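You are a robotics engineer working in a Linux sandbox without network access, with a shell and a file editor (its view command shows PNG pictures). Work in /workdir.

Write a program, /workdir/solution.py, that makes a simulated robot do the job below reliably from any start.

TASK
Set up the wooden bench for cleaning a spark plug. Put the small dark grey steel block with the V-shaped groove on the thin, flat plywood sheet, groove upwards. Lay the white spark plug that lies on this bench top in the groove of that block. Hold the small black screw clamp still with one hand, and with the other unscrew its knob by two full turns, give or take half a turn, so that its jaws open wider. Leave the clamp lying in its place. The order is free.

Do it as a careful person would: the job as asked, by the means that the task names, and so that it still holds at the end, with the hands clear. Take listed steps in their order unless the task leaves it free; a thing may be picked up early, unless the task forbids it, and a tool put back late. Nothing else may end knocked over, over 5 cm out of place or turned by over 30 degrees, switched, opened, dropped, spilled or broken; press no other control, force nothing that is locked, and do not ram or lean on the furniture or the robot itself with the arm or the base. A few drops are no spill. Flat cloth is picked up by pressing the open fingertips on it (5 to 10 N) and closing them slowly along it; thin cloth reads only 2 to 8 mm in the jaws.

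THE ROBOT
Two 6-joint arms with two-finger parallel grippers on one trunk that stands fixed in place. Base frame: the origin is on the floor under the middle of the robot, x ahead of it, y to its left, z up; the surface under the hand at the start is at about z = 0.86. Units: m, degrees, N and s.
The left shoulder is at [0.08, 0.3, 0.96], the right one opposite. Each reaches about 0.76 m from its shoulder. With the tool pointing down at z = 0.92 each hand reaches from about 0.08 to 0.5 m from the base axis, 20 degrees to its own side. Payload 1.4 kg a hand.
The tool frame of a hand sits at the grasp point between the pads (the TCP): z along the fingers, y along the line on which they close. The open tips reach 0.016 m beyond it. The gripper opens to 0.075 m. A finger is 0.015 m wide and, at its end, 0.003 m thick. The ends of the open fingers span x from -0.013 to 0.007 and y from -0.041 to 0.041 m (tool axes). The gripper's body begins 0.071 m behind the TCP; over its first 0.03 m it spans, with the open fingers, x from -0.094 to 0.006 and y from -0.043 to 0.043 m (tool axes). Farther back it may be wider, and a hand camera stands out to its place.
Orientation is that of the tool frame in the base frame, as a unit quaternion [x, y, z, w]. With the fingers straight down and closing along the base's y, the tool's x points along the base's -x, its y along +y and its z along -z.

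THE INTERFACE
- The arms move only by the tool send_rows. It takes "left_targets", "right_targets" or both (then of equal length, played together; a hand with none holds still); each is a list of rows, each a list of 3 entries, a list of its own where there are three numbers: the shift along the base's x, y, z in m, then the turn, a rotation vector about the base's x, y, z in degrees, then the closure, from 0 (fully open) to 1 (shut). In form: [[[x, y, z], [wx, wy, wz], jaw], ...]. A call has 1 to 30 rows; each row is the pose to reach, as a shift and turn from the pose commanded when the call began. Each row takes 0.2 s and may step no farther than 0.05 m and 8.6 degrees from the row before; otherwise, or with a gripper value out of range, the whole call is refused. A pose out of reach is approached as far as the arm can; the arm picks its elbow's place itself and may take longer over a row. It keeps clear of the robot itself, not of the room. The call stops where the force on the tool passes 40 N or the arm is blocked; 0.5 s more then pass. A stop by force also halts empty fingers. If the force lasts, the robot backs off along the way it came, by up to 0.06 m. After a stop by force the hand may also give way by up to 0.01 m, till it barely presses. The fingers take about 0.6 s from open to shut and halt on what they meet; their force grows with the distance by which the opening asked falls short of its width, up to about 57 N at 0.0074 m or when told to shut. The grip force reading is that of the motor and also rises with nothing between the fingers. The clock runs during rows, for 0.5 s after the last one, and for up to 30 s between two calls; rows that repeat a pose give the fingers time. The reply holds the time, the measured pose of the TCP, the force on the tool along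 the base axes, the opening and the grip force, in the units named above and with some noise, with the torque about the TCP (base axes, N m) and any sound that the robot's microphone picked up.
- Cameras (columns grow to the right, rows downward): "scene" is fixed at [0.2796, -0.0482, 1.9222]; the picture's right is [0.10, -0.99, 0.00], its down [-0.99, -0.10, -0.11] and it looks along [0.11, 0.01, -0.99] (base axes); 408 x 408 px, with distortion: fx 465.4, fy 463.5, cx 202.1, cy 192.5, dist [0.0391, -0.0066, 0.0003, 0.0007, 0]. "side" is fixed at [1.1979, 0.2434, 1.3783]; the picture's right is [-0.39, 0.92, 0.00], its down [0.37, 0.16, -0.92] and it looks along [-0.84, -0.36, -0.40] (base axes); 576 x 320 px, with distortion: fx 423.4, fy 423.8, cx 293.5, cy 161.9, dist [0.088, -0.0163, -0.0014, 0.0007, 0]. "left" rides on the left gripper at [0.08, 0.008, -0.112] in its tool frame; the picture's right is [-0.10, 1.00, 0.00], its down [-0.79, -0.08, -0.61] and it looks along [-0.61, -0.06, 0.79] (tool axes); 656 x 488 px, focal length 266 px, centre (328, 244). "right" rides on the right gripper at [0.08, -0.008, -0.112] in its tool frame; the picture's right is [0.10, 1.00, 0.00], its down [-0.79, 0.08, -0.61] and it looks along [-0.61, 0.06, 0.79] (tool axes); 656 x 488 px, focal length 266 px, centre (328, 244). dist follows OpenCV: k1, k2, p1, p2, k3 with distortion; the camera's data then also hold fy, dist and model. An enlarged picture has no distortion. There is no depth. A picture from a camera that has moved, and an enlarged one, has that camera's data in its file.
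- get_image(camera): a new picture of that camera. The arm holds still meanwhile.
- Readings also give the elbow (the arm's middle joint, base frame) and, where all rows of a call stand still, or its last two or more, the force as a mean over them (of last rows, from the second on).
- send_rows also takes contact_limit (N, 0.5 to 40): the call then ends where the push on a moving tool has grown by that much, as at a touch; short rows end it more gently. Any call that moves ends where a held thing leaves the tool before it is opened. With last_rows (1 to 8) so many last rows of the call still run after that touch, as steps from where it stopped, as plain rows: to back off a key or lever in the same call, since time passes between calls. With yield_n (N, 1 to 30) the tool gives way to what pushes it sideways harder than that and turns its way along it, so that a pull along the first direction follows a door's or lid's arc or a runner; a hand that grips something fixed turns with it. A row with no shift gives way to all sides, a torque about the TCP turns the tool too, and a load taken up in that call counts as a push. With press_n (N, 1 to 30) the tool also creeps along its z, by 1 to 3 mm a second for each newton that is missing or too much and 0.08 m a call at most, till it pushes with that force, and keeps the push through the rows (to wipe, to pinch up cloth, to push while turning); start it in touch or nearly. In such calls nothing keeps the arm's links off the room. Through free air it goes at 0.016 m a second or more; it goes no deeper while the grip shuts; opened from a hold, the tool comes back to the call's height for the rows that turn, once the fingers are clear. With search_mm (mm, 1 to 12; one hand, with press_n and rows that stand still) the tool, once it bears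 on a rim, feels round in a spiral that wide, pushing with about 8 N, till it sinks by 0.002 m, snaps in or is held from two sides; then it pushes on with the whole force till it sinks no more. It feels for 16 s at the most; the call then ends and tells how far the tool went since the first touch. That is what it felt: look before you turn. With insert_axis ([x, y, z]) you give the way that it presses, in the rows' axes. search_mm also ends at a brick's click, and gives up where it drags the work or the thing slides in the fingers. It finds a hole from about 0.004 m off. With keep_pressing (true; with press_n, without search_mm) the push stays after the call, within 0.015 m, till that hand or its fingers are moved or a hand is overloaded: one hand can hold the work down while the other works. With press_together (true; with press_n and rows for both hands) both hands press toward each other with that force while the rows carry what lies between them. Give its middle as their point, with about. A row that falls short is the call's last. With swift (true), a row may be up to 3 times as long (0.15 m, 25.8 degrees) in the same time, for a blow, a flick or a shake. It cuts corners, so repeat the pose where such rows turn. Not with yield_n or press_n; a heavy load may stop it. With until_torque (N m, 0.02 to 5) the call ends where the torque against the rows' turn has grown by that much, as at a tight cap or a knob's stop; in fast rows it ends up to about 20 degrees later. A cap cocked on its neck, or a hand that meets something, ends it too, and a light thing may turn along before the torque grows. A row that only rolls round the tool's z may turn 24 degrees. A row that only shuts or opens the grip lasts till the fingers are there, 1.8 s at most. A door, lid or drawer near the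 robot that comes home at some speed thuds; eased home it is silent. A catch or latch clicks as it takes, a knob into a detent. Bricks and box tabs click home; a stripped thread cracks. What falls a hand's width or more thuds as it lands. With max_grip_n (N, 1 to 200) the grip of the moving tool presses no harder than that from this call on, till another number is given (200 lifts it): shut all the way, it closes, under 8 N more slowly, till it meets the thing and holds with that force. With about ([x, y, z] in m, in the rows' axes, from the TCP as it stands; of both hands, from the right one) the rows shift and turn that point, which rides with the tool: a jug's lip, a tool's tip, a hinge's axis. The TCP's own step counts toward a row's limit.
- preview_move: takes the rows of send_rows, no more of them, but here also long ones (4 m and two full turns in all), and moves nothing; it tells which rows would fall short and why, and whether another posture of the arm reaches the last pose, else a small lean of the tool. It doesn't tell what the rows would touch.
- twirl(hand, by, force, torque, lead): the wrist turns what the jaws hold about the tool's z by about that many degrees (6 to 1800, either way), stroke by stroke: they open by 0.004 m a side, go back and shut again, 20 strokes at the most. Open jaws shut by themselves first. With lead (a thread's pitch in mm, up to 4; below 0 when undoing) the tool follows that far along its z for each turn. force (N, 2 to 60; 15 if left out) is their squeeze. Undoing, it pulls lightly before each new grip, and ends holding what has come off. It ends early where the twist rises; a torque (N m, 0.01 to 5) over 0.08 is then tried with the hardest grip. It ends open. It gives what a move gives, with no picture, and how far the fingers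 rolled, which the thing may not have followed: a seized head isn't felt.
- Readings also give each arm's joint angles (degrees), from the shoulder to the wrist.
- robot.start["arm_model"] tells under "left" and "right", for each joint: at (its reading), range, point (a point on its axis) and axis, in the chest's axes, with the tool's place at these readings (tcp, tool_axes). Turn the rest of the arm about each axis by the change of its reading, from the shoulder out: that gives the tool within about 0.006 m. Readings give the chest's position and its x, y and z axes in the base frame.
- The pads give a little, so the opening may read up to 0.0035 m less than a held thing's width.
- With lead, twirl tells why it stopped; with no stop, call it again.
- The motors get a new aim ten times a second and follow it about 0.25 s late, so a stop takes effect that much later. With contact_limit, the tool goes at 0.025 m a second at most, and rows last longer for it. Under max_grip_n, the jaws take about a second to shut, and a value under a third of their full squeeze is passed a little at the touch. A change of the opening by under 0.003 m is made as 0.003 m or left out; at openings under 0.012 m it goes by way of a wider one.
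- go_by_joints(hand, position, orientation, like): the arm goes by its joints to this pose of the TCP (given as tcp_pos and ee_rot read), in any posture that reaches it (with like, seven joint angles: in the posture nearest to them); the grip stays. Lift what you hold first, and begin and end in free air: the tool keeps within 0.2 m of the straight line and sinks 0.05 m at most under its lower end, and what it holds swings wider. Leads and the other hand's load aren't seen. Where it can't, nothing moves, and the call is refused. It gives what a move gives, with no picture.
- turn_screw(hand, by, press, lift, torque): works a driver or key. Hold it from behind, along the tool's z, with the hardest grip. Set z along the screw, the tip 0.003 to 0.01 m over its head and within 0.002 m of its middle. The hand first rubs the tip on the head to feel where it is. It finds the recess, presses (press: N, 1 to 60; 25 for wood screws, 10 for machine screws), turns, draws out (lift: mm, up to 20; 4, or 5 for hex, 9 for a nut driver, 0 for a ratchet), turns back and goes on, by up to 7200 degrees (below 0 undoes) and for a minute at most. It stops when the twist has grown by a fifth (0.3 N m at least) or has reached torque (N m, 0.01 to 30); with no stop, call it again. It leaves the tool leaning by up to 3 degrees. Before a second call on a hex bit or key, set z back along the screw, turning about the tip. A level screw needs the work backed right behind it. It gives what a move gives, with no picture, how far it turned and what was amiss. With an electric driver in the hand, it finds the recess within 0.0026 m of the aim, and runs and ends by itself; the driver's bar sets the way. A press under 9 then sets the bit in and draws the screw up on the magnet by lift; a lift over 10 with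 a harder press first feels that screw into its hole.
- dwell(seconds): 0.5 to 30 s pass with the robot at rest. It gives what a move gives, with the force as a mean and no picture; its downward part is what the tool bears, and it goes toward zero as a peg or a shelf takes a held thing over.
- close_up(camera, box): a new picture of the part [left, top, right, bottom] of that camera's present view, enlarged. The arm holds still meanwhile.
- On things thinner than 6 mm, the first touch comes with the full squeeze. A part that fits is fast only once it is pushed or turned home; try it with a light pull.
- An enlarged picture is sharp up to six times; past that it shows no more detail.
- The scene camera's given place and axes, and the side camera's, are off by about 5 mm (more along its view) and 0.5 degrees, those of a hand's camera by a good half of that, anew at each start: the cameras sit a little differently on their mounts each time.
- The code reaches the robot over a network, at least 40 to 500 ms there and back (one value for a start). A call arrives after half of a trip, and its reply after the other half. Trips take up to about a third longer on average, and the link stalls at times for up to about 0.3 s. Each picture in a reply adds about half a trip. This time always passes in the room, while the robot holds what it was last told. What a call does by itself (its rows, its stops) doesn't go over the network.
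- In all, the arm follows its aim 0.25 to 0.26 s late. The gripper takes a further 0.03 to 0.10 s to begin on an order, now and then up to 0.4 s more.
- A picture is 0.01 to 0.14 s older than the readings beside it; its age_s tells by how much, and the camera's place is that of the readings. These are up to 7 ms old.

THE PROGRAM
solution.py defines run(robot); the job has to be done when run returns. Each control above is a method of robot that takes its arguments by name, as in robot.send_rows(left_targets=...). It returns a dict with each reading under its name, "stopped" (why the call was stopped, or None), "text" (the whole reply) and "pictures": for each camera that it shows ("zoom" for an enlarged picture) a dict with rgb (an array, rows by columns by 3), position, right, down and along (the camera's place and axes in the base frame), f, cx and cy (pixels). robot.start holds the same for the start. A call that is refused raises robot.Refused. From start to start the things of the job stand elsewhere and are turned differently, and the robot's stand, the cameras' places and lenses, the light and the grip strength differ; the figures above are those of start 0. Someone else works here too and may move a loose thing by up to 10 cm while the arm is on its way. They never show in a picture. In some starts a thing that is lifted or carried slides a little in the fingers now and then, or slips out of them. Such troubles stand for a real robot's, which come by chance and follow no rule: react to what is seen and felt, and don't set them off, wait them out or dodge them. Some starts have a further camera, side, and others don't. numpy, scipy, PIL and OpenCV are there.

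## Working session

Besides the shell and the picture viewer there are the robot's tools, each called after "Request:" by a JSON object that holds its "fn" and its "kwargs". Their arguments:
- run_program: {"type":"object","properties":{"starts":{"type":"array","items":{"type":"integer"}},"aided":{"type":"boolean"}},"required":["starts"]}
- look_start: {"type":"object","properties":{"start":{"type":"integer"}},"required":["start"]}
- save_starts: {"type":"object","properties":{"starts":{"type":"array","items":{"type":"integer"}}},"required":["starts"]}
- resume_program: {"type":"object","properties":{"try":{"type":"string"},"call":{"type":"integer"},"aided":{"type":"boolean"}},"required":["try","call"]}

Start 0 reads:
t: 0.0
left_tcp_pos: [0.3971, 0.3012, 0.8872]
left_ee_rot: [-0.001, 1.0, -0.003, 0.0]
left_wrist_force: [0.4, 0.9, 0.6]
left_wrist_torque: [0.03, -0.01, 0.01]
left_width: 0.075
left_gripper_force: 0.1
left_joint angles: [-0.3, 26.6, 0.0, 92.9, 60.5, 89.7, -0.3]
left_elbow: [0.198, 0.301, 1.196]
right_tcp_pos: [0.3993, -0.3028, 0.886]
right_ee_rot: [-0.001, 1.0, -0.003, 0.005]
right_wrist_force: [-0.1, 0.1, 0.2]
right_wrist_torque: [-0.02, 0.03, -0.04]
right_width: 0.075
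right_gripper_force: 0.0
right_joint angles: [-0.3, 26.6, 0.0, 93.1, 59.7, 90.3, -0.4]
right_elbow: [0.198, -0.3009, 1.1959]
chest position: [0.0001, 0.0001, 0.9602]
chest axes: [[1.0, 0.0, 0.0], [0.0, 1.0, 0.0], [0.0, 0.0, 1.0]]
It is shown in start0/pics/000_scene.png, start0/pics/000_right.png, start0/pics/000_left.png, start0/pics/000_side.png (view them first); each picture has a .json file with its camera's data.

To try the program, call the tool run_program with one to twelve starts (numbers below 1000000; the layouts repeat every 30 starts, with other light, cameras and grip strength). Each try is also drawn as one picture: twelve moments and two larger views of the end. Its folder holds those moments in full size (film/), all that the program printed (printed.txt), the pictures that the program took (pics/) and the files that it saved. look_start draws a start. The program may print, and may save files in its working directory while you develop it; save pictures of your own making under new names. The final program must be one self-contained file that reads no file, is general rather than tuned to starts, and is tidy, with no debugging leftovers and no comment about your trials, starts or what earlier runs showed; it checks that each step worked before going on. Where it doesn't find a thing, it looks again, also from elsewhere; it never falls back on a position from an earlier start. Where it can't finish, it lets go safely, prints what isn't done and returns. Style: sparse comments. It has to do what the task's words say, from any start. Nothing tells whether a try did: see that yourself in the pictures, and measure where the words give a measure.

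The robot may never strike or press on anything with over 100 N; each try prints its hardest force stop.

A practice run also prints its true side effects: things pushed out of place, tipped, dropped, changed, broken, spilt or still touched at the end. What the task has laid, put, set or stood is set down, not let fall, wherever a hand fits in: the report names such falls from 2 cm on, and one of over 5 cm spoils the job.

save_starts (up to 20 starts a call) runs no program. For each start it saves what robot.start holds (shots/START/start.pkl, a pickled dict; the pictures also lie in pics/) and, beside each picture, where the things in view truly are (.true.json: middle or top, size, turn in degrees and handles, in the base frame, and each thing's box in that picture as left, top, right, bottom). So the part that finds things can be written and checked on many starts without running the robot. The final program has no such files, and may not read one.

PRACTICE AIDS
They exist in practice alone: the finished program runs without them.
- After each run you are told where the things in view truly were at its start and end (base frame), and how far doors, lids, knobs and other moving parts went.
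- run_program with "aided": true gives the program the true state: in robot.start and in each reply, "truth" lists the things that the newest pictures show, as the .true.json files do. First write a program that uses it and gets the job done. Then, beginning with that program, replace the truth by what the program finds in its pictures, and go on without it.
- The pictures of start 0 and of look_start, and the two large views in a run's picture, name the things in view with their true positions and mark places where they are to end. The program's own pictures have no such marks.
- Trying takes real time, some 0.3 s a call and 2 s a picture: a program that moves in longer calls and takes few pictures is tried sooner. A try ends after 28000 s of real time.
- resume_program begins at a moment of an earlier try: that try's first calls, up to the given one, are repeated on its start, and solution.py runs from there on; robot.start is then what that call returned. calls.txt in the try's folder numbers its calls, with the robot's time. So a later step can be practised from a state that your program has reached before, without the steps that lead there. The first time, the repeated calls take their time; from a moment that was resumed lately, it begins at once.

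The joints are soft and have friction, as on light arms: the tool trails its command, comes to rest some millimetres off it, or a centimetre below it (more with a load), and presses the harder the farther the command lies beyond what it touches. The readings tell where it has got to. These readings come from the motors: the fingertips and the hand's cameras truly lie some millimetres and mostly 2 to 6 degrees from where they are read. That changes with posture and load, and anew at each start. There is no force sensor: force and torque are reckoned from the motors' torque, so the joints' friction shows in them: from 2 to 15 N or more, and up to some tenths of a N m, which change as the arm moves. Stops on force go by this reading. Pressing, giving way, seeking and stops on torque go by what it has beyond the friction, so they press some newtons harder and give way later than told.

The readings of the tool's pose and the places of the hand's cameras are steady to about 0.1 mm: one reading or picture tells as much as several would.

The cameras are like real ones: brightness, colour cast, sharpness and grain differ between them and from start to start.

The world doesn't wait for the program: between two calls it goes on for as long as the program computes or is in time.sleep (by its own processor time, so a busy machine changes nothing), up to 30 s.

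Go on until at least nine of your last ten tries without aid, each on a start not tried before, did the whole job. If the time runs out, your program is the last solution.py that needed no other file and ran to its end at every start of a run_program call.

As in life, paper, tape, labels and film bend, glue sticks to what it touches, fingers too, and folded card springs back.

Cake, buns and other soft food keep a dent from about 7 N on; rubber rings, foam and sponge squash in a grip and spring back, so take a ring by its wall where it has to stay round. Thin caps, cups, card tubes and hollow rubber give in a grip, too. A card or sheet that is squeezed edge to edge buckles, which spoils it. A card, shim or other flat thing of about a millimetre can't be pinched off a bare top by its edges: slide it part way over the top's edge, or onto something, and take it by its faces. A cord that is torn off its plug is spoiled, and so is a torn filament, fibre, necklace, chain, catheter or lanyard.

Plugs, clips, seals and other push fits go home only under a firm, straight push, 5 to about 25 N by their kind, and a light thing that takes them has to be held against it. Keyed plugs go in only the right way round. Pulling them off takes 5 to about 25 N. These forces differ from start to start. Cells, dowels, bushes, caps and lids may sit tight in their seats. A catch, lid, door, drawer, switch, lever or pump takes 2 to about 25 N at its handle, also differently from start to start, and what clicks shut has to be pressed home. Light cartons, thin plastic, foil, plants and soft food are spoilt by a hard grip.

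```bash
cd /workdir; ls -laR . | head -50; cat start0/pics/*.json | head -150; nproc; python3 -V
```

```text
.:
total 16
drwxr-xr-x  4 agent agent 4096 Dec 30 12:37 .
drwxr-xr-x 22 root  root  4096 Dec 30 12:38 ..
drwxr-xr-x  2 agent agent 4096 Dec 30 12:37 pics
drwxr-xr-x  3 agent agent 4096 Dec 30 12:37 start0

./pics:
total 8
drwxr-xr-x 2 agent agent 4096 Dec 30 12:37 .
drwxr-xr-x 4 agent agent 4096 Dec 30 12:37 ..

./start0:
total 12
drwxr-xr-x 3 agent agent 4096 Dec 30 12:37 .
drwxr-xr-x 4 agent agent 4096 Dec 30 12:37 ..
drwxr-xr-x 2 agent agent 4096 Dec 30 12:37 pics

./start0/pics:
total 1484
drwxr-xr-x 2 agent agent   4096 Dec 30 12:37 .
drwxr-xr-x 3 agent agent   4096 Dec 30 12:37 ..
-rw-r--r-- 1 agent agent    199 Jan  1  1970 000_left.json
-rw-r--r-- 1 agent agent 420883 Jan  1  1970 000_left.png
-rw-r--r-- 1 agent agent    194 Jan  1  1970 000_right.json
-rw-r--r-- 1 agent agent 462338 Jan  1  1970 000_right.png
-rw-r--r-- 1 agent agent    275 Jan  1  1970 000_scene.json
-rw-r--r-- 1 agent agent 272241 Jan  1  1970 000_scene.png
-rw-r--r-- 1 agent agent    276 Jan  1  1970 000_side.json
-rw-r--r-- 1 agent agent 335246 Jan  1  1970 000_side.png
{"position": [0.3153, 0.3088, 0.9983], "right": [0.0978, 0.9952, -0.0059], "down": [0.7871, -0.0737, 0.6125], "along": [0.609, -0.0645, -0.7905], "f": 265.5, "cx": 328.0, "cy": 244.0, "age_s": 0.041}{"position": [0.3171, -0.3105, 0.9964], "right": [-0.0971, 0.9953, -0.0061], "down": [0.781, 0.08, 0.6194], "along": [0.617, 0.0554, -0.785], "f": 265.5, "cx": 328.0, "cy": 244.0, "age_s": 0.02}{"position": [0.2796, -0.0482, 1.9222], "right": [0.104, -0.9946, 0.0], "down": [-0.9886, -0.1034, -0.1093], "along": [0.1087, 0.0114, -0.994], "f": 465.4, "cx": 202.1, "cy": 192.5, "fy": 463.5, "dist": [0.0391, -0.0066, 0.0003, 0.0007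, 0], "model": "radial", "age_s": 0.015}{"position": [1.1979, 0.2434, 1.3783], "right": [-0.3907, 0.9205, 0.0], "down": [0.3704, 0.1572, -0.9155], "along": [-0.8427, -0.3577, -0.4024], "f": 423.4, "cx": 293.5, "cy": 161.9, "fy": 423.8, "dist": [0.088, -0.0163, -0.0014, 0.0007, 0], "model": "radial", "age_s": 0.023}2
Python 3.13.15
```

View /workdir/start0/pics/000_scene.png

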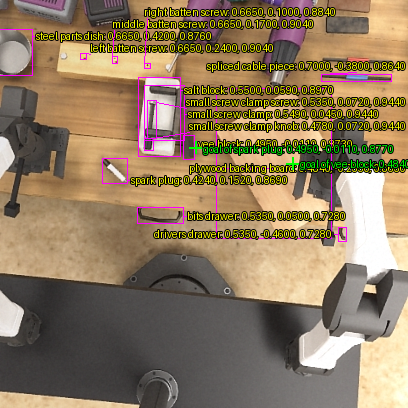

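View /workdir/start0/pics/000_side.png

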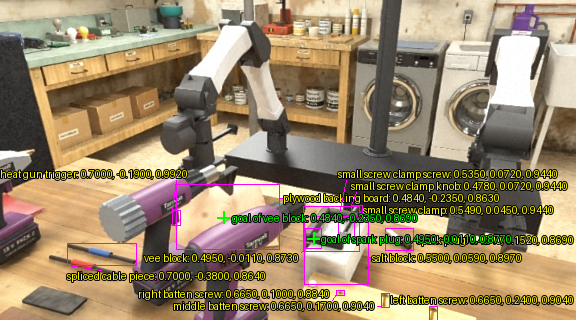

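View /workdir/start0/pics/000_left.png

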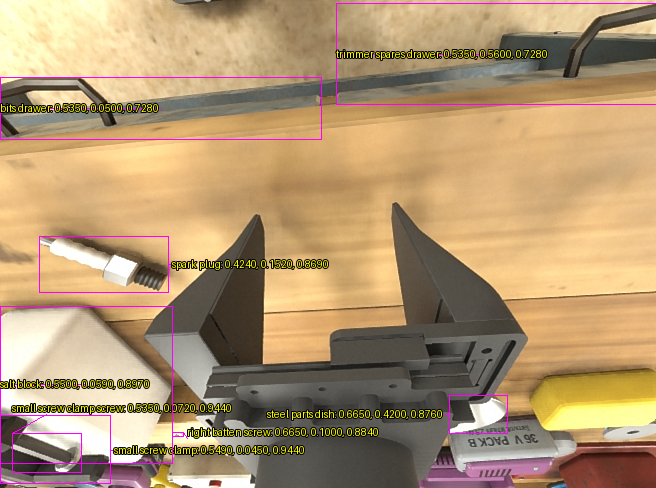

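View /workdir/start0/pics/000_right.png

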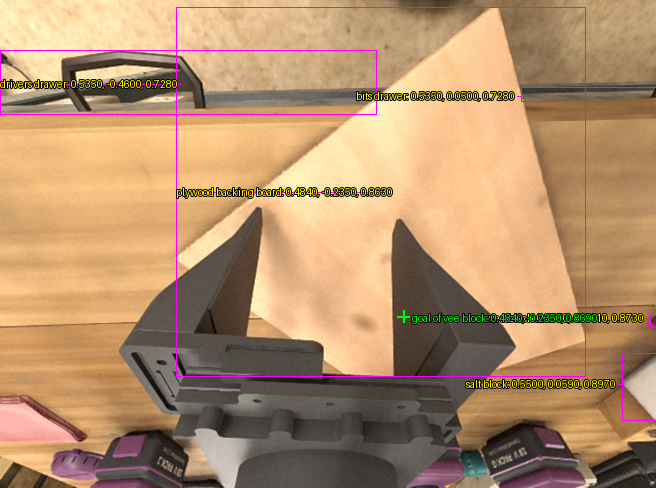

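Request:
{"fn": "save_starts", "kwargs": {"starts": [0,1,2,3,4,5,6,7,8,9,10,11,12,13,14,15,16,17,18,19]}}

```text
shots/0: start.pkl, pics/000_scene.true.json, pics/000_right.true.json, pics/000_left.true.json, pics/000_side.true.json
shots/1: start.pkl, pics/000_scene.true.json, pics/000_right.true.json, pics/000_left.true.json, pics/000_side.true.json
shots/2: start.pkl, pics/000_scene.true.json, pics/000_right.true.json, pics/000_left.true.json, pics/000_side.true.json
shots/3: start.pkl, pics/000_scene.true.json, pics/000_right.true.json, pics/000_left.true.json, pics/000_side.true.json
shots/4: start.pkl, pics/000_scene.true.json, pics/000_right.true.json, pics/000_left.true.json, pics/000_side.true.json
shots/5: start.pkl, pics/000_scene.true.json, pics/000_right.true.json, pics/000_left.true.json, pics/000_side.true.json
shots/6: start.pkl, pics/000_scene.true.json, pics/000_right.true.json, pics/000_left.true.json, pics/000_side.true.json
shots/7: start.pkl, pics/000_scene.true.json, pics/000_right.true.json, pics/000_left.true.json, pics/000_side.true.json
shots/8: start.pkl, pics/000_scene.true.json, pics/000_right.true.json, pics/000_left.true.json, pics/000_side.true.json
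shots/9: start.pkl, pics/000_scene.true.json, pics/000_right.true.json, pics/000_left.true.json, pics/000_side.true.json
shots/10: start.pkl, pics/000_scene.true.json, pics/000_right.true.json, pics/000_left.true.json, pics/000_side.true.json
shots/11: start.pkl, pics/000_scene.true.json, pics/000_right.true.json, pics/000_left.true.json, pics/000_side.true.json
shots/12: start.pkl, pics/000_scene.true.json, pics/000_right.true.json, pics/000_left.true.json, pics/000_side.true.json
shots/13: start.pkl, pics/000_scene.true.json, pics/000_right.true.json, pics/000_left.true.json, pics/000_side.true.json
shots/14: start.pkl, pics/000_scene.true.json, pics/000_right.true.json, pics/000_left.true.json, pics/000_side.true.json
shots/15: start.pkl, pics/000_scene.true.json, pics/000_right.true.json, pics/000_left.true.json, pics/000_side.true.json
shots/16: start.pkl, pics/000_scene.true.json, pics/000_right.true.json, pics/000_left.true.json, pics/000_side.true.json
shots/17: start.pkl, pics/000_scene.true.json, pics/000_right.true.json, pics/000_left.true.json, pics/000_side.true.json
shots/18: start.pkl, pics/000_scene.true.json, pics/000_right.true.json, pics/000_left.true.json, pics/000_side.true.json
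shots/19: start.pkl, pics/000_scene.true.json, pics/000_right.true.json, pics/000_left.true.json, pics/000_side.true.json
```

```bash
cd /workdir; ls -R shots | head -40; pip list 2>/dev/null | head -60
```

```text
shots:
0
1
10
11
12
13
14
15
16
17
18
19
2
3
4
5
6
7
8
9

shots/0:
pics
start.pkl

shots/0/pics:
000_left.json
000_left.png
000_left.true.json
000_right.json
000_right.png
000_right.true.json
000_scene.json
000_scene.png
000_scene.true.json
000_side.json
000_side.png
000_side.true.json
```

```bash
cd /workdir; cat shots/0/pics/000_scene.true.json; echo; python3 -c "
import pickle,pprint
s=pickle.load(open('shots/0/start.pkl','rb'))
for k,v in s.items():
    if k=='pictures':
        for c,p in v.items(): print(c,{a:(b.shape if a=='rgb' else b) for a,b in p.items()})
    else: print(k); pprint.pprint(v,width=200)
"; python3 -c "
import numpy,scipy,cv2,PIL;print(numpy.__version__,scipy.__version__,cv2.__version__,PIL.__version__)
import pkgutil;print([m.name for m in pkgutil.iter_modules() if 'site-packages' in str(m.module_finder)])"; free -g; which gcc g++ cc
```

```text
{"time_s": 0.0, "things": [{"name": "vee block", "centre": [0.495, -0.011, 0.873], "size": [0.022, 0.05, 0.026], "yaw": 97.0, "tilt": 0, "foot_top_z": [0.86, 0.886], "box": [183, 135, 194, 159]}, {"name": "plywood backing board", "centre": [0.484, -0.235, 0.863], "size": [0.285, 0.205, 0.006], "yaw": -144.0, "tilt": 0, "foot_top_z": [0.86, 0.866], "box": [216, 88, 331, 238]}, {"name": "spark plug", "centre": [0.424, 0.152, 0.869], "size": [0.066, 0.021, 0.018], "yaw": -128.0, "tilt": 0, "foot_top_z": [0.86, 0.878], "box": [102, 158, 127, 183]}, {"name": "small screw clamp", "centre": [0.549, 0.045, 0.944], "size": [0.11, 0.074, 0.018], "yaw": 180.0, "tilt": 0, "foot_top_z": [0.935, 0.953],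 "box": [144, 85, 184, 140]}, {"name": "small screw clamp knob", "centre": [0.478, 0.072, 0.944], "handles": [[0.478, 0.072, 0.944]], "moves": "turns", "axis": [1.0, 0.0, 0.0], "pivot": [0.534, 0.072, 0.944], "now": 0.0, "shut_open": [-2880.0, 3360.0], "box": [144, 138, 153, 150]}, {"name": "drivers drawer", "centre": [0.535, -0.46, 0.728], "handles": [[0.33, -0.46, 0.737]], "moves": "slides", "axis": [-1.0, 0.0, 0.0], "now": 0.0, "shut_open": [0.0, 0.35], "box": [338, 227, 346, 241]}, {"name": "small screw clamp screw", "centre": [0.535, 0.072, 0.944], "moves": "slides", "axis": [1.0, 0.0, 0.0], "now": -0.0, "shut_open": [-0.024, 0.028], "box": [147, 100, 156, 138]}, {"name": "left batten screw", "centre": [0.665, 0.24, 0.904], "moves": "slides", "axis": [0.0, 0.0, -1.0], "now": 0.0, "shut_open": [0.0, 0.02], "box": [80, 53, 86, 59]}, {"name": "salt block", "centre": [0.55, 0.059, 0.897], "size": [0.075, 0.16, 0.075], "yaw": -90.0, "tilt": 0, "foot_top_z": [0.86, 0.935], "box": [138, 77, 180, 156]}, {"name": "steel parts dish", "centre": [0.665, 0.42, 0.876], "size": [0.11, 0.107, 0.031], "yaw": -90.0, "tilt": 0, "foot_top_z": [0.86, 0.891], "box": [-17, 29, 32, 75]}, {"name": "middle batten screw", "centre": [0.665, 0.17, 0.904], "moves": "slides", "axis": [0.0, 0.0, -1.0], "now": 0.0, "shut_open": [0.0, 0.02], "box": [112, 56, 117, 63]}, {"name": "spliced cable piece", "centre": [0.7, -0.38, 0.864], "size": [0.16, 0.009, 0.008], "yaw": -87.0, "tilt": 0, "foot_top_z": [0.86, 0.868], "box": [321, 74, 391, 81]}, {"name": "bits drawer", "centre": [0.535, 0.05, 0.728], "handles": [[0.33, 0.05, 0.737]], "moves": "slides", "axis": [-1.0, 0.0, 0.0], "now": 0.0, "shut_open": [0.0, 0.35], "box": [137, 207, 183, 223]}, {"name": "trimmer spares drawer", "centre": [0.535, 0.56, 0.728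], "handles": [[0.33, 0.56, 0.737]], "moves": "slides", "axis": [-1.0, 0.0, 0.0], "now": 0.0, "shut_open": [0.0, 0.35]}, {"name": "right batten screw", "centre": [0.665, 0.1, 0.884], "moves": "slides", "axis": [0.0, 0.0, -1.0], "now": 0.02, "shut_open": [0.0, 0.02], "box": [144, 63, 150, 68]}, {"name": "heat gun trigger", "centre": [0.7, -0.19, 0.992], "handles": [[0.692, -0.189, 0.992]], "moves": "slides", "axis": [0.98, -0.17, 0.0], "now": -0.0, "shut_open": [0.0, 0.007]}]}
stopped
None
text
('t: 0.0\n'
 'left_tcp_pos: [0.3971, 0.3012, 0.8872]\n'
 'left_ee_rot: [-0.001, 1.0, -0.003, 0.0]\n'
 'left_wrist_force: [0.4, 0.9, 0.6]\n'
 'left_wrist_torque: [0.03, -0.01, 0.01]\n'
 'left_width: 0.075\n'
 'left_gripper_force: 0.1\n'
 'left_joint angles: [-0.3, 26.6, 0.0, 92.9, 60.5, 89.7, -0.3]\n'
 'left_elbow: [0.198, 0.301, 1.196]\n'
 'right_tcp_pos: [0.3993, -0.3028, 0.886]\n'
 'right_ee_rot: [-0.001, 1.0, -0.003, 0.005]\n'
 'right_wrist_force: [-0.1, 0.1, 0.2]\n'
 'right_wrist_torque: [-0.02, 0.03, -0.04]\n'
 'right_width: 0.075\n'
 'right_gripper_force: 0.0\n'
 'right_joint angles: [-0.3, 26.6, 0.0, 93.1, 59.7, 90.3, -0.4]\n'
 'right_elbow: [0.198, -0.3009, 1.1959]\n'
 'chest position: [0.0001, 0.0001, 0.9602]\n'
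 'chest axes: [[1.0, 0.0, 0.0], [0.0, 1.0, 0.0], [0.0, 0.0, 1.0]]')
t
0.0
left_tcp_pos
[0.3971, 0.3012, 0.8872]
left_ee_rot
[-0.001, 1.0, -0.003, 0.0]
left_wrist_force
[0.4, 0.9, 0.6]
left_wrist_torque
[0.03, -0.01, 0.01]
left_width
0.075
left_gripper_force
0.1
left_joint angles
[-0.3, 26.6, 0.0, 92.9, 60.5, 89.7, -0.3]
left_elbow
[0.198, 0.301, 1.196]
right_tcp_pos
[0.3993, -0.3028, 0.886]
right_ee_rot
[-0.001, 1.0, -0.003, 0.005]
right_wrist_force
[-0.1, 0.1, 0.2]
right_wrist_torque
[-0.02, 0.03, -0.04]
right_width
0.075
right_gripper_force
0.0
right_joint angles
[-0.3, 26.6, 0.0, 93.1, 59.7, 90.3, -0.4]
right_elbow
[0.198, -0.3009, 1.1959]
chest position
[0.0001, 0.0001, 0.9602]
chest axes
[[1.0, 0.0, 0.0], [0.0, 1.0, 0.0], [0.0, 0.0, 1.0]]
scene {'position': array([ 0.2796, -0.0482,  1.9222]), 'right': array([ 0.104 , -0.9946,  0.    ]), 'down': array([-0.9886, -0.1034, -0.1093]), 'along': array([ 0.1087,  0.0114, -0.994 ]), 'f': 465.4, 'cx': 202.1, 'cy': 192.5, 'fy': 463.5, 'dist': array([ 0.0391, -0.0066,  0.0003,  0.0007,  0.    ]), 'model': 'radial', 'age_s': 0.015, 'rgb': (408, 408, 3)}
right {'position': array([ 0.3171, -0.3105,  0.9964]), 'right': array([-0.0971,  0.9953, -0.0061]), 'down': array([0.781 , 0.08  , 0.6194]), 'along': array([ 0.617 ,  0.0554, -0.785 ]), 'f': 265.5, 'cx': 328.0, 'cy': 244.0, 'age_s': 0.02, 'rgb': (488, 656, 3)}
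left {'position': array([0.3153, 0.3088, 0.9983]), 'right': array([ 0.0978,  0.9952, -0.0059]), 'down': array([ 0.7871, -0.0737,  0.6125]), 'along': array([ 0.609 , -0.0645, -0.7905]), 'f': 265.5, 'cx': 328.0, 'cy': 244.0, 'age_s': 0.041, 'rgb': (488, 656, 3)}
side {'position': array([1.1979, 0.2434, 1.3783]), 'right': array([-0.3907,  0.9205,  0.    ]), 'down': array([ 0.3704,  0.1572, -0.9155]), 'along': array([-0.8427, -0.3577, -0.4024]), 'f': 423.4, 'cx': 293.5, 'cy': 161.9, 'fy': 423.8, 'dist': array([ 0.088 , -0.0163, -0.0014,  0.0007,  0.    ]), 'model': 'radial', 'age_s': 0.023, 'rgb': (320, 576, 3)}
arm_model
{'left': {'at': [-0.33, 26.59, 0.0, 92.93, 60.47, 89.68, -0.26],
          'axis': [[0.0, 0.0, -1.0], [-0.0057, 1.0, 0.0], [0.0, 0.0, 0.0], [-0.0057, 1.0, 0.0], [-0.0057, 1.0, 0.0], [1.0, 0.0057, 0.0003], [-0.0003, 0.0056, 1.0]],
          'point': [[0.06, 0.3, -0.0409], [0.08, 0.3001, 0.0], [0.08, 0.3001, 0.0], [0.1981, 0.3008, 0.2361], [0.4409, 0.3022, 0.1676], [0.4804, 0.3024, 0.0936], [0.4409, 0.302, 0.0583]],
          'range': [[-148.0, 173.0], [-88.0, 118.0], [0.0, 0.0], [2.0, 175.0], [-88.0, 88.0], [2.0, 178.0], [-118.0, 118.0]],
          'slides': [False, False, False, False, False, False, False],
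          'tcp': [0.397, 0.3012, -0.0727],
          'tool_axes': [[-1.0, -0.0012, -0.0003], [-0.0012, 1.0, -0.0056], [0.0003, -0.0056, -1.0]]},
 'right': {'at': [-0.28, 26.6, 0.0, 93.14, 59.68, 90.26, -0.35],
           'axis': [[0.0, 0.0, 1.0], [0.0049, 1.0, 0.0], [0.0, 0.0, 0.0], [0.0049, 1.0, 0.0], [0.0049, 1.0, 0.0], [-0.9999, 0.0049, -0.0101], [0.0101, -0.0046, -0.9999]],
           'point': [[0.06, -0.3, -0.0409], [0.08, -0.3001, 0.0], [0.08, -0.3001, 0.0], [0.1982, -0.3006, 0.2361], [0.4407, -0.3018, 0.1666], [0.4809, -0.302, 0.093], [0.4418, -0.302, 0.0573]],
           'range': [[-148.0, 173.0], [-88.0, 118.0], [0.0, 0.0], [2.0, 175.0], [-88.0, 88.0], [2.0, 178.0], [-118.0, 118.0]],
           'slides': [False, False, False, False, False, False, False],
           'tcp': [0.3991, -0.3027, -0.0741],
           'tool_axes': [[-1.0, -0.0013, -0.0101], [-0.0012, 1.0, -0.0046], [0.0101, -0.0046, -0.9999]]}}
2.3.5 1.16.1 4.12.0 12.3.0
['OpenGL', 'PIL', 'absl', 'etils', 'fsspec', 'glfw', 'importlib_resources', 'mujoco', 'numpy', 'scipy', 'typing_extensions', 'zipp']
               total        used        free      shared  buff/cache   available
Mem:               3           0           3           0           0           3
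Swap:              0           0           0which: no gcc in (/usr/local/sbin:/usr/local/bin:/usr/sbin:/usr/bin:/sbin:/bin)
which: no g++ in (/usr/local/sbin:/usr/local/bin:/usr/sbin:/usr/bin:/sbin:/bin)
which: no cc in (/usr/local/sbin:/usr/local/bin:/usr/sbin:/usr/bin:/sbin:/bin)
```

Request:
{"fn": "save_starts", "kwargs": {"starts": [20,21,22,23,24,25,26,27,28,29,30,31,32,33,34,35,36,37,38,39]}}

```text
shots/20: start.pkl, pics/000_scene.true.json, pics/000_right.true.json, pics/000_left.true.json, pics/000_side.true.json
shots/21: start.pkl, pics/000_scene.true.json, pics/000_right.true.json, pics/000_left.true.json, pics/000_side.true.json
shots/22: start.pkl, pics/000_scene.true.json, pics/000_right.true.json, pics/000_left.true.json, pics/000_side.true.json
shots/23: start.pkl, pics/000_scene.true.json, pics/000_right.true.json, pics/000_left.true.json, pics/000_side.true.json
shots/24: start.pkl, pics/000_scene.true.json, pics/000_right.true.json, pics/000_left.true.json, pics/000_side.true.json
shots/25: start.pkl, pics/000_scene.true.json, pics/000_right.true.json, pics/000_left.true.json, pics/000_side.true.json
shots/26: start.pkl, pics/000_scene.true.json, pics/000_right.true.json, pics/000_left.true.json, pics/000_side.true.json
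shots/27: start.pkl, pics/000_scene.true.json, pics/000_right.true.json, pics/000_left.true.json, pics/000_side.true.json
shots/28: start.pkl, pics/000_scene.true.json, pics/000_right.true.json, pics/000_left.true.json, pics/000_side.true.json
shots/29: start.pkl, pics/000_scene.true.json, pics/000_right.true.json, pics/000_left.true.json, pics/000_side.true.json
shots/30: start.pkl, pics/000_scene.true.json, pics/000_right.true.json, pics/000_left.true.json, pics/000_side.true.json
shots/31: start.pkl, pics/000_scene.true.json, pics/000_right.true.json, pics/000_left.true.json, pics/000_side.true.json
shots/32: start.pkl, pics/000_scene.true.json, pics/000_right.true.json, pics/000_left.true.json, pics/000_side.true.json
shots/33: start.pkl, pics/000_scene.true.json, pics/000_right.true.json, pics/000_left.true.json, pics/000_side.true.json
shots/34: start.pkl, pics/000_scene.true.json, pics/000_right.true.json, pics/000_left.true.json, pics/000_side.true.json
shots/35: start.pkl, pics/000_scene.true.json, pics/000_right.true.json, pics/000_left.true.json, pics/000_side.true.json
shots/36: start.pkl, pics/000_scene.true.json, pics/000_right.true.json, pics/000_left.true.json, pics/000_side.true.json
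shots/37: start.pkl, pics/000_scene.true.json, pics/000_right.true.json, pics/000_left.true.json, pics/000_side.true.json
shots/38: start.pkl, pics/000_scene.true.json, pics/000_right.true.json, pics/000_left.true.json, pics/000_side.true.json
shots/39: start.pkl, pics/000_scene.true.json, pics/000_right.true.json, pics/000_left.true.json, pics/000_side.true.json
```

```bash
cd /workdir; cat > lst.py <<'E'
import json,pickle,glob,numpy as np,sys
for s in range(40):
    st=pickle.load(open(f'shots/{s}/start.pkl','rb'))
    T={}
    for f in glob.glob(f'shots/{s}/pics/*.true.json'):
        for t in json.load(open(f))['things']: T[t['name']]=t
    o=f"{s:2d} {'S' if 'side' in st['pictures'] else '-'} "
    for n in ['vee block','plywood backing board','spark plug','small screw clamp','salt block']:
        t=T.get(n)
        o+=f"| {n[:5]} "+(f"{t['centre'][0]:.3f} {t['centre'][1]:6.3f} {t['centre'][2]:.3f} {t['yaw']:5.0f} {t['tilt']}" if t else 'none')
    t=T.get('small screw clamp knob'); o+=f" knob {t['centre']}" if t else ''
    print(o)
    if s<30: print('      ',st['left_tcp_pos'],st['chest position'],st['pictures']['scene']['position'],st['pictures']['scene']['f'],st['pictures']['scene']['rgb'].shape,[T[n]['size'] for n in ['vee block','plywood backing board','spark plug','small screw clamp','salt block'] if n in T])
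E
python3 lst.py
```

```text
 0 S | vee b 0.495 -0.011 0.873    97 0| plywo 0.484 -0.235 0.863  -144 0| spark 0.424  0.152 0.869  -128 0| small 0.549  0.045 0.944   180 0| salt  0.550  0.059 0.897   -90 0 knob [0.478, 0.072, 0.944]
       [0.3971, 0.3012, 0.8872] [0.0001, 0.0001, 0.9602] [ 0.2796 -0.0482  1.9222] 465.4 (408, 408, 3) [[0.022, 0.05, 0.026], [0.285, 0.205, 0.006], [0.066, 0.021, 0.018], [0.11, 0.074, 0.018], [0.075, 0.16, 0.075]]
 1 S | vee b 0.419  0.125 0.873    99 0| plywo 0.541 -0.220 0.863  -113 0| spark 0.464  0.048 0.869   120 0| small 0.599  0.045 0.944   180 0| salt  0.600  0.059 0.897   -90 0 knob [0.528, 0.072, 0.944]
       [0.3967, 0.3033, 0.8866] [-0.0, 0.0001, 0.96] [0.2721 0.1281 1.9099] 502.6 (408, 408, 3) [[0.022, 0.05, 0.026], [0.285, 0.205, 0.006], [0.066, 0.021, 0.018], [0.11, 0.074, 0.018], [0.075, 0.16, 0.075]]
 2 S | vee b 0.526  0.050 0.873   -38 0| plywo 0.571 -0.149 0.863   -94 0| spark 0.607  0.274 0.869  -156 0| small 0.649  0.045 0.944   180 0| salt  0.650  0.059 0.897   -90 0 knob [0.578, 0.072, 0.944]
       [0.3976, 0.3008, 0.8851] [0.0, -0.0001, 0.96] [ 0.3937 -0.2914  1.8093] 483.8 (408, 408, 3) [[0.022, 0.05, 0.026], [0.285, 0.205, 0.006], [0.066, 0.021, 0.018], [0.11, 0.074, 0.018], [0.075, 0.16, 0.075]]
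 3 S | vee b 0.472  0.171 0.873   -95 0| plywo 0.575 -0.180 0.863   -92 0| spark 0.448  0.320 0.869   168 0| small 0.599  0.145 0.944   180 0| salt  0.600  0.159 0.897   -90 0 knob [0.528, 0.172, 0.944]
       [0.3981, 0.3009, 0.8862] [-0.0001, -0.0001, 0.9598] [ 0.3345 -0.2594  1.8667] 462.9 (408, 408, 3) [[0.022, 0.05, 0.026], [0.285, 0.205, 0.006], [0.066, 0.021, 0.018], [0.11, 0.074, 0.018], [0.075, 0.16, 0.075]]
 4 S | vee b 0.449  0.107 0.873  -167 0| plywo 0.527 -0.078 0.863   -11 0| spark 0.472  0.284 0.869  -117 0| small 0.599  0.095 0.944   180 0| salt  0.600  0.109 0.897   -90 0 knob [0.528, 0.122, 0.944]
       [0.3966, 0.3008, 0.8867] [0.0001, 0.0, 0.9601] [ 0.6551 -0.1687  1.7887] 406.2 (408, 408, 3) [[0.022, 0.05, 0.026], [0.285, 0.205, 0.006], [0.066, 0.021, 0.018], [0.11, 0.074, 0.018], [0.075, 0.16, 0.075]]
 5 S | vee b 0.483  0.112 0.873   168 0| plywo 0.532 -0.246 0.863    47 0| spark 0.471  0.350 0.869    60 0| small 0.599  0.095 0.944   180 0| salt  0.600  0.109 0.897   -90 0 knob [0.528, 0.122, 0.944]
       [0.3945, 0.2982, 0.8893] [0.0, -0.0, 0.96] [ 0.9326 -0.463   1.7155] 371.0 (408, 408, 3) [[0.022, 0.05, 0.026], [0.285, 0.205, 0.006], [0.066, 0.021, 0.018], [0.11, 0.074, 0.018], [0.075, 0.16, 0.075]]
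 6 S | vee b 0.475  0.020 0.873   148 0| plywo 0.616 -0.222 0.863  -107 0| spark 0.542  0.295 0.869  -102 0| small 0.649  0.045 0.944   180 0| salt  0.650  0.059 0.897   -90 0 knob [0.578, 0.072, 0.944]
       [0.3971, 0.2974, 0.885] [0.0, 0.0001, 0.9599] [ 0.6852 -0.0246  1.9299] 461.8 (408, 408, 3) [[0.022, 0.05, 0.026], [0.285, 0.205, 0.006], [0.066, 0.021, 0.018], [0.11, 0.074, 0.018], [0.075, 0.16, 0.075]]
 7 S | vee b 0.374  0.043 0.873    84 0| plywo 0.468 -0.186 0.863   -86 0| spark 0.463  0.290 0.869   -91 0| small 0.549  0.045 0.944   180 0| salt  0.550  0.059 0.897   -90 0 knob [0.478, 0.072, 0.944]
       [0.3962, 0.3023, 0.8869] [-0.0001, 0.0, 0.96] [0.1274 0.0112 1.8685] 504.2 (408, 408, 3) [[0.022, 0.05, 0.026], [0.285, 0.205, 0.006], [0.066, 0.021, 0.018], [0.11, 0.074, 0.018], [0.075, 0.16, 0.075]]
 8 S | vee b 0.563  0.041 0.873    68 0| plywo 0.528 -0.169 0.863   -76 0| spark 0.558  0.351 0.869    41 0| small 0.599  0.145 0.944   180 0| salt  0.600  0.159 0.897   -90 0 knob [0.528, 0.172, 0.944]
       [0.3996, 0.3014, 0.8862] [0.0, -0.0001, 0.9601] [ 0.5627 -0.4409  2.1767] 550.8 (408, 408, 3) [[0.022, 0.05, 0.026], [0.285, 0.205, 0.006], [0.066, 0.021, 0.018], [0.11, 0.074, 0.018], [0.075, 0.16, 0.075]]
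 9 S | vee b 0.445  0.017 0.873    76 0| plywo 0.492 -0.195 0.863  -100 0| spark 0.439  0.168 0.869   176 0| small 0.599  0.045 0.944   180 0| salt  0.600  0.059 0.897   -90 0 knob [0.528, 0.072, 0.944]
       [0.3957, 0.2998, 0.8878] [-0.0001, 0.0001, 0.96] [ 0.5595 -0.1918  1.8633] 420.3 (408, 408, 3) [[0.022, 0.05, 0.026], [0.285, 0.205, 0.006], [0.066, 0.021, 0.018], [0.11, 0.074, 0.018], [0.075, 0.16, 0.075]]
10 S | vee b 0.436  0.004 0.873    48 0| plywo 0.527 -0.320 0.863    80 0| spark 0.432  0.260 0.869  -173 0| small 0.599  0.045 0.944   180 0| salt  0.600  0.059 0.897   -90 0 knob [0.528, 0.072, 0.944]
       [0.3045, 0.3003, 0.8849] [-0.0001, -0.0001, 0.9601] [0.3728 0.1123 1.9338] 412.0 (408, 408, 3) [[0.022, 0.05, 0.026], [0.285, 0.205, 0.006], [0.066, 0.021, 0.018], [0.11, 0.074, 0.018], [0.075, 0.16, 0.075]]
11 S | vee b 0.528  0.088 0.873   -67 0| plywo 0.608 -0.154 0.863    87 0| spark 0.561  0.246 0.869   145 0| small 0.649  0.045 0.944   180 0| salt  0.650  0.059 0.897   -90 0 knob [0.578, 0.072, 0.944]
       [0.3965, 0.2975, 0.8846] [0.0001, 0.0001, 0.9602] [0.5813 0.1877 1.8557] 495.4 (408, 408, 3) [[0.022, 0.05, 0.026], [0.285, 0.205, 0.006], [0.066, 0.021, 0.018], [0.11, 0.074, 0.018], [0.075, 0.16, 0.075]]
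12 S | vee b 0.511 -0.009 0.873   -41 0| plywo 0.623 -0.271 0.863    90 0| spark 0.543  0.101 0.869  -139 0| small 0.649 -0.005 0.944   180 0| salt  0.650  0.009 0.897   -90 0 knob [0.578, 0.022, 0.944]
       [0.3982, 0.3025, 0.8857] [-0.0001, 0.0001, 0.9601] [ 0.5482 -0.3344  1.8877] 448.5 (408, 408, 3) [[0.022, 0.05, 0.026], [0.285, 0.205, 0.006], [0.066, 0.021, 0.018], [0.11, 0.074, 0.018], [0.075, 0.16, 0.075]]
13 S | vee b 0.460  0.009 0.873   107 0| plywo 0.534 -0.249 0.863   -96 0| spark 0.441  0.094 0.869  -177 0| small 0.599  0.045 0.944   180 0| salt  0.600  0.059 0.897   -90 0 knob [0.528, 0.072, 0.944]
       [0.3982, 0.2981, 0.8865] [-0.0003, 0.0001, 0.96] [ 0.1682 -0.1213  1.8841] 486.0 (408, 408, 3) [[0.022, 0.05, 0.026], [0.285, 0.205, 0.006], [0.066, 0.021, 0.018], [0.11, 0.074, 0.018], [0.075, 0.16, 0.075]]
14 S | vee b 0.430 -0.023 0.873   159 0| plywo 0.569 -0.250 0.863    77 0| spark 0.471  0.095 0.869    -5 0| small 0.599  0.095 0.944   180 0| salt  0.600  0.109 0.897   -90 0 knob [0.528, 0.122, 0.944]
       [0.397, 0.3032, 0.8854] [-0.0001, -0.0, 0.9601] [ 0.4624 -0.3171  1.9087] 430.6 (408, 408, 3) [[0.022, 0.05, 0.026], [0.285, 0.205, 0.006], [0.066, 0.021, 0.018], [0.11, 0.074, 0.018], [0.075, 0.16, 0.075]]
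15 S | vee b 0.471  0.000 0.873  -101 0| plywo 0.571 -0.307 0.863   -91 0| spark 0.482  0.077 0.869    68 0| small 0.599 -0.005 0.944   180 0| salt  0.600  0.009 0.897   -90 0 knob [0.528, 0.022, 0.944]
       [0.3978, 0.2985, 0.8858] [-0.0, -0.0001, 0.9601] [ 0.1473 -0.0108  1.9167] 520.3 (408, 408, 3) [[0.022, 0.05, 0.026], [0.285, 0.205, 0.006], [0.066, 0.021, 0.018], [0.11, 0.074, 0.018], [0.075, 0.16, 0.075]]
16 S | vee b 0.517  0.097 0.873    72 0| plywo 0.585 -0.227 0.863  -148 0| spark 0.482  0.312 0.869   149 0| small 0.649  0.095 0.944   180 0| salt  0.650  0.109 0.897   -90 0 knob [0.578, 0.122, 0.944]
       [0.3982, 0.3009, 0.8849] [0.0001, 0.0001, 0.96] [1.091  0.252  1.6812] 378.8 (408, 408, 3) [[0.022, 0.05, 0.026], [0.285, 0.205, 0.006], [0.066, 0.021, 0.018], [0.11, 0.074, 0.018], [0.075, 0.16, 0.075]]
17 S | vee b 0.419  0.078 0.873   -38 0| plywo 0.560 -0.208 0.863    87 0| spark 0.520  0.135 0.869   169 0| small 0.599  0.045 0.944   180 0| salt  0.600  0.059 0.897   -90 0 knob [0.528, 0.072, 0.944]
       [0.3981, 0.2996, 0.8861] [0.0, -0.0, 0.9599] [0.6284 0.2142 1.8594] 487.6 (408, 408, 3) [[0.022, 0.05, 0.026], [0.285, 0.205, 0.006], [0.066, 0.021, 0.018], [0.11, 0.074, 0.018], [0.075, 0.16, 0.075]]
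18 S | vee b 0.435  0.074 0.873  -108 0| plywo 0.525 -0.252 0.863   106 0| spark 0.470  0.202 0.869   162 0| small 0.599  0.045 0.944   180 0| salt  0.600  0.059 0.897   -90 0 knob [0.528, 0.072, 0.944]
       [0.3983, 0.3011, 0.8854] [-0.0001, -0.0, 0.9599] [0.3777 0.1836 1.9025] 488.7 (408, 408, 3) [[0.022, 0.05, 0.026], [0.285, 0.205, 0.006], [0.066, 0.021, 0.018], [0.11, 0.074, 0.018], [0.075, 0.16, 0.075]]
19 S | vee b 0.425  0.054 0.873  -115 0| plywo 0.563 -0.180 0.863     5 0| spark 0.521  0.278 0.869   106 0| small 0.599  0.045 0.944   180 0| salt  0.600  0.059 0.897   -90 0 knob [0.528, 0.072, 0.944]
       [0.3965, 0.3007, 0.8861] [-0.0, -0.0001, 0.9599] [ 0.3881 -0.2503  1.8716] 487.3 (408, 408, 3) [[0.022, 0.05, 0.026], [0.285, 0.205, 0.006], [0.066, 0.021, 0.018], [0.11, 0.074, 0.018], [0.075, 0.16, 0.075]]
20 S | vee b 0.428 -0.024 0.873   116 0| plywo 0.520 -0.305 0.863    51 0| spark 0.484  0.123 0.869     8 0| small 0.599 -0.005 0.944   180 0| salt  0.600  0.009 0.897   -90 0 knob [0.528, 0.022, 0.944]
       [0.3969, 0.2974, 0.887] [0.0001, -0.0002, 0.9601] [0.4916 0.0753 1.9519] 514.2 (408, 408, 3) [[0.022, 0.05, 0.026], [0.285, 0.205, 0.006], [0.066, 0.021, 0.018], [0.11, 0.074, 0.018], [0.075, 0.16, 0.075]]
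21 S | vee b 0.512  0.018 0.873    40 0| plywo 0.505 -0.176 0.863    83 0| spark 0.462  0.105 0.869   -73 0| small 0.599  0.095 0.944   180 0| salt  0.600  0.109 0.897   -90 0 knob [0.528, 0.122, 0.944]
       [0.3981, 0.303, 0.8866] [-0.0001, -0.0, 0.9602] [ 0.3645 -0.0393  1.8769] 492.4 (408, 408, 3) [[0.022, 0.05, 0.026], [0.285, 0.205, 0.006], [0.066, 0.021, 0.018], [0.11, 0.074, 0.018], [0.075, 0.16, 0.075]]
22 S | vee b 0.467  0.095 0.873  -154 0| plywo 0.546 -0.199 0.863    -5 0| spark 0.458  0.275 0.869    16 0| small 0.599  0.045 0.944   180 0| salt  0.600  0.059 0.897   -90 0 knob [0.528, 0.072, 0.944]
       [0.3937, 0.3026, 0.8912] [0.0, -0.0, 0.9599] [ 0.3329 -0.1066  1.8878] 408.8 (408, 408, 3) [[0.022, 0.05, 0.026], [0.285, 0.205, 0.006], [0.066, 0.021, 0.018], [0.11, 0.074, 0.018], [0.075, 0.16, 0.075]]
23 S | vee b 0.543 -0.086 0.873   123 0| plywo 0.537 -0.301 0.863   -53 0| spark 0.440  0.084 0.869  -119 0| small 0.599  0.045 0.944   180 0| salt  0.600  0.059 0.897   -90 0 knob [0.528, 0.072, 0.944]
       [0.3969, 0.3015, 0.8869] [0.0, 0.0002, 0.9601] [0.3484 0.0221 1.958 ] 454.1 (408, 408, 3) [[0.022, 0.05, 0.026], [0.285, 0.205, 0.006], [0.066, 0.021, 0.018], [0.11, 0.074, 0.018], [0.075, 0.16, 0.075]]
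24 S | vee b 0.417  0.146 0.873   169 0| plywo 0.545 -0.191 0.863   107 0| spark 0.533  0.223 0.869  -169 0| small 0.599  0.095 0.944   180 0| salt  0.600  0.109 0.897   -90 0 knob [0.528, 0.122, 0.944]
       [0.3963, 0.2981, 0.8857] [0.0002, -0.0, 0.96] [0.3181 0.2769 1.8621] 573.0 (408, 408, 3) [[0.022, 0.05, 0.026], [0.285, 0.205, 0.006], [0.066, 0.021, 0.018], [0.11, 0.074, 0.018], [0.075, 0.16, 0.075]]
25 S | vee b 0.427  0.114 0.873  -169 0| plywo 0.539 -0.278 0.863   105 0| spark 0.487  0.229 0.869  -164 0| small 0.599  0.045 0.944   180 0| salt  0.600  0.059 0.897   -90 0 knob [0.528, 0.072, 0.944]
       [0.3954, 0.3004, 0.8939] [-0.0001, 0.0001, 0.9599] [0.2126 0.0158 1.923 ] 440.0 (408, 408, 3) [[0.022, 0.05, 0.026], [0.285, 0.205, 0.006], [0.066, 0.021, 0.018], [0.11, 0.074, 0.018], [0.075, 0.16, 0.075]]
26 S | vee b 0.419  0.052 0.873   -50 0| plywo 0.451 -0.160 0.863   -75 0| spark 0.514  0.208 0.869  -101 0| small 0.549  0.095 0.944   180 0| salt  0.550  0.109 0.897   -90 0 knob [0.478, 0.122, 0.944]
       [0.3934, 0.3015, 0.8917] [-0.0001, -0.0, 0.9599] [0.0752 0.0438 1.8197] 543.5 (408, 408, 3) [[0.022, 0.05, 0.026], [0.285, 0.205, 0.006], [0.066, 0.021, 0.018], [0.11, 0.074, 0.018], [0.075, 0.16, 0.075]]
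27 S | vee b 0.421  0.027 0.873   178 0| plywo 0.502 -0.243 0.863    90 0| spark 0.440  0.354 0.869    70 0| small 0.599  0.095 0.944   180 0| salt  0.600  0.109 0.897   -90 0 knob [0.528, 0.122, 0.944]
       [0.398, 0.3026, 0.8865] [-0.0002, -0.0, 0.9603] [0.5722 0.3399 2.2309] 573.0 (408, 408, 3) [[0.022, 0.05, 0.026], [0.285, 0.205, 0.006], [0.066, 0.021, 0.018], [0.11, 0.074, 0.018], [0.075, 0.16, 0.075]]
28 S | vee b 0.421  0.022 0.873    35 0| plywo 0.526 -0.240 0.863    76 0| spark 0.464  0.135 0.869  -124 0| small 0.599  0.045 0.944   180 0| salt  0.600  0.059 0.897   -90 0 knob [0.528, 0.072, 0.944]
       [0.3976, 0.298, 0.8867] [0.0001, 0.0001, 0.9598] [ 0.2431 -0.05    1.917 ] 503.5 (408, 408, 3) [[0.022, 0.05, 0.026], [0.285, 0.205, 0.006], [0.066, 0.021, 0.018], [0.11, 0.074, 0.018], [0.075, 0.16, 0.075]]
29 S | vee b 0.455  0.060 0.873   -90 0| plywo 0.482 -0.318 0.863    90 0| spark 0.490  0.124 0.869  -143 0| small 0.599 -0.005 0.944   180 0| salt  0.600  0.009 0.897   -90 0 knob [0.528, 0.022, 0.944]
       [0.3986, 0.2975, 0.8866] [0.0001, 0.0, 0.9599] [0.7214 0.0871 1.8502] 458.3 (408, 408, 3) [[0.022, 0.05, 0.026], [0.285, 0.205, 0.006], [0.066, 0.021, 0.018], [0.11, 0.074, 0.018], [0.075, 0.16, 0.075]]
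30 S | vee b 0.495 -0.011 0.873    97 0| plywo 0.484 -0.235 0.863  -144 0| spark 0.424  0.152 0.869  -128 0| small 0.549  0.045 0.944   180 0| salt  0.550  0.059 0.897   -90 0 knob [0.478, 0.072, 0.944]
31 S | vee b 0.419  0.125 0.873    99 0| plywo 0.541 -0.220 0.863  -113 0| spark 0.464  0.048 0.869   120 0| small 0.599  0.045 0.944   180 0| salt  0.600  0.059 0.897   -90 0 knob [0.528, 0.072, 0.944]
32 S | vee b 0.526  0.050 0.873   -38 0| plywo 0.571 -0.149 0.863   -94 0| spark 0.607  0.274 0.869  -156 0| small 0.649  0.045 0.944   180 0| salt  0.650  0.059 0.897   -90 0 knob [0.578, 0.072, 0.944]
33 S | vee b 0.472  0.171 0.873   -95 0| plywo 0.575 -0.180 0.863   -92 0| spark 0.448  0.320 0.869   168 0| small 0.599  0.145 0.944   180 0| salt  0.600  0.159 0.897   -90 0 knob [0.528, 0.172, 0.944]
34 S | vee b 0.449  0.107 0.873  -167 0| plywo 0.527 -0.078 0.863   -11 0| spark 0.472  0.284 0.869  -117 0| small 0.599  0.095 0.944   180 0| salt  0.600  0.109 0.897   -90 0 knob [0.528, 0.122, 0.944]
35 S | vee b 0.483  0.112 0.873   168 0| plywo 0.532 -0.246 0.863    47 0| spark 0.471  0.350 0.869    60 0| small 0.599  0.095 0.944   180 0| salt  0.600  0.109 0.897   -90 0 knob [0.528, 0.122, 0.944]
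36 S | vee b 0.475  0.020 0.873   148 0| plywo 0.616 -0.222 0.863  -107 0| spark 0.542  0.295 0.869  -102 0| small 0.649  0.045 0.944   180 0| salt  0.650  0.059 0.897   -90 0 knob [0.578, 0.072, 0.944]
37 S | vee b 0.374  0.043 0.873    84 0| plywo 0.468 -0.186 0.863   -86 0| spark 0.463  0.290 0.869   -91 0| small 0.549  0.045 0.944   180 0| salt  0.550  0.059 0.897   -90 0 knob [0.478, 0.072, 0.944]
38 S | vee b 0.563  0.041 0.873    68 0| plywo 0.528 -0.169 0.863   -76 0| spark 0.558  0.351 0.869    41 0| small 0.599  0.145 0.944   180 0| salt  0.600  0.159 0.897   -90 0 knob [0.528, 0.172, 0.944]
39 S | vee b 0.445  0.017 0.873    76 0| plywo 0.492 -0.195 0.863  -100 0| spark 0.439  0.168 0.869   176 0| small 0.599  0.045 0.944   180 0| salt  0.600  0.059 0.897   -90 0 knob [0.528, 0.072, 0.944]
```

```bash
cd /workdir; mkdir -p v; python3 -c "
import pickle,cv2,numpy as np
ims=[pickle.load(open(f'shots/{s}/start.pkl','rb'))['pictures']['scene']['rgb'] for s in range(30)]
for k in range(3):
    a=ims[k*12:k*12+12]
    while len(a)<12:a.append(np.zeros_like(ims[0]))
    M=np.vstack([np.hstack(a[r*4:r*4+4]) for r in range(3)])
    cv2.imwrite(f'v/scenes{k}.png',M[...,::-1])
"
```

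```text
(no output)
```

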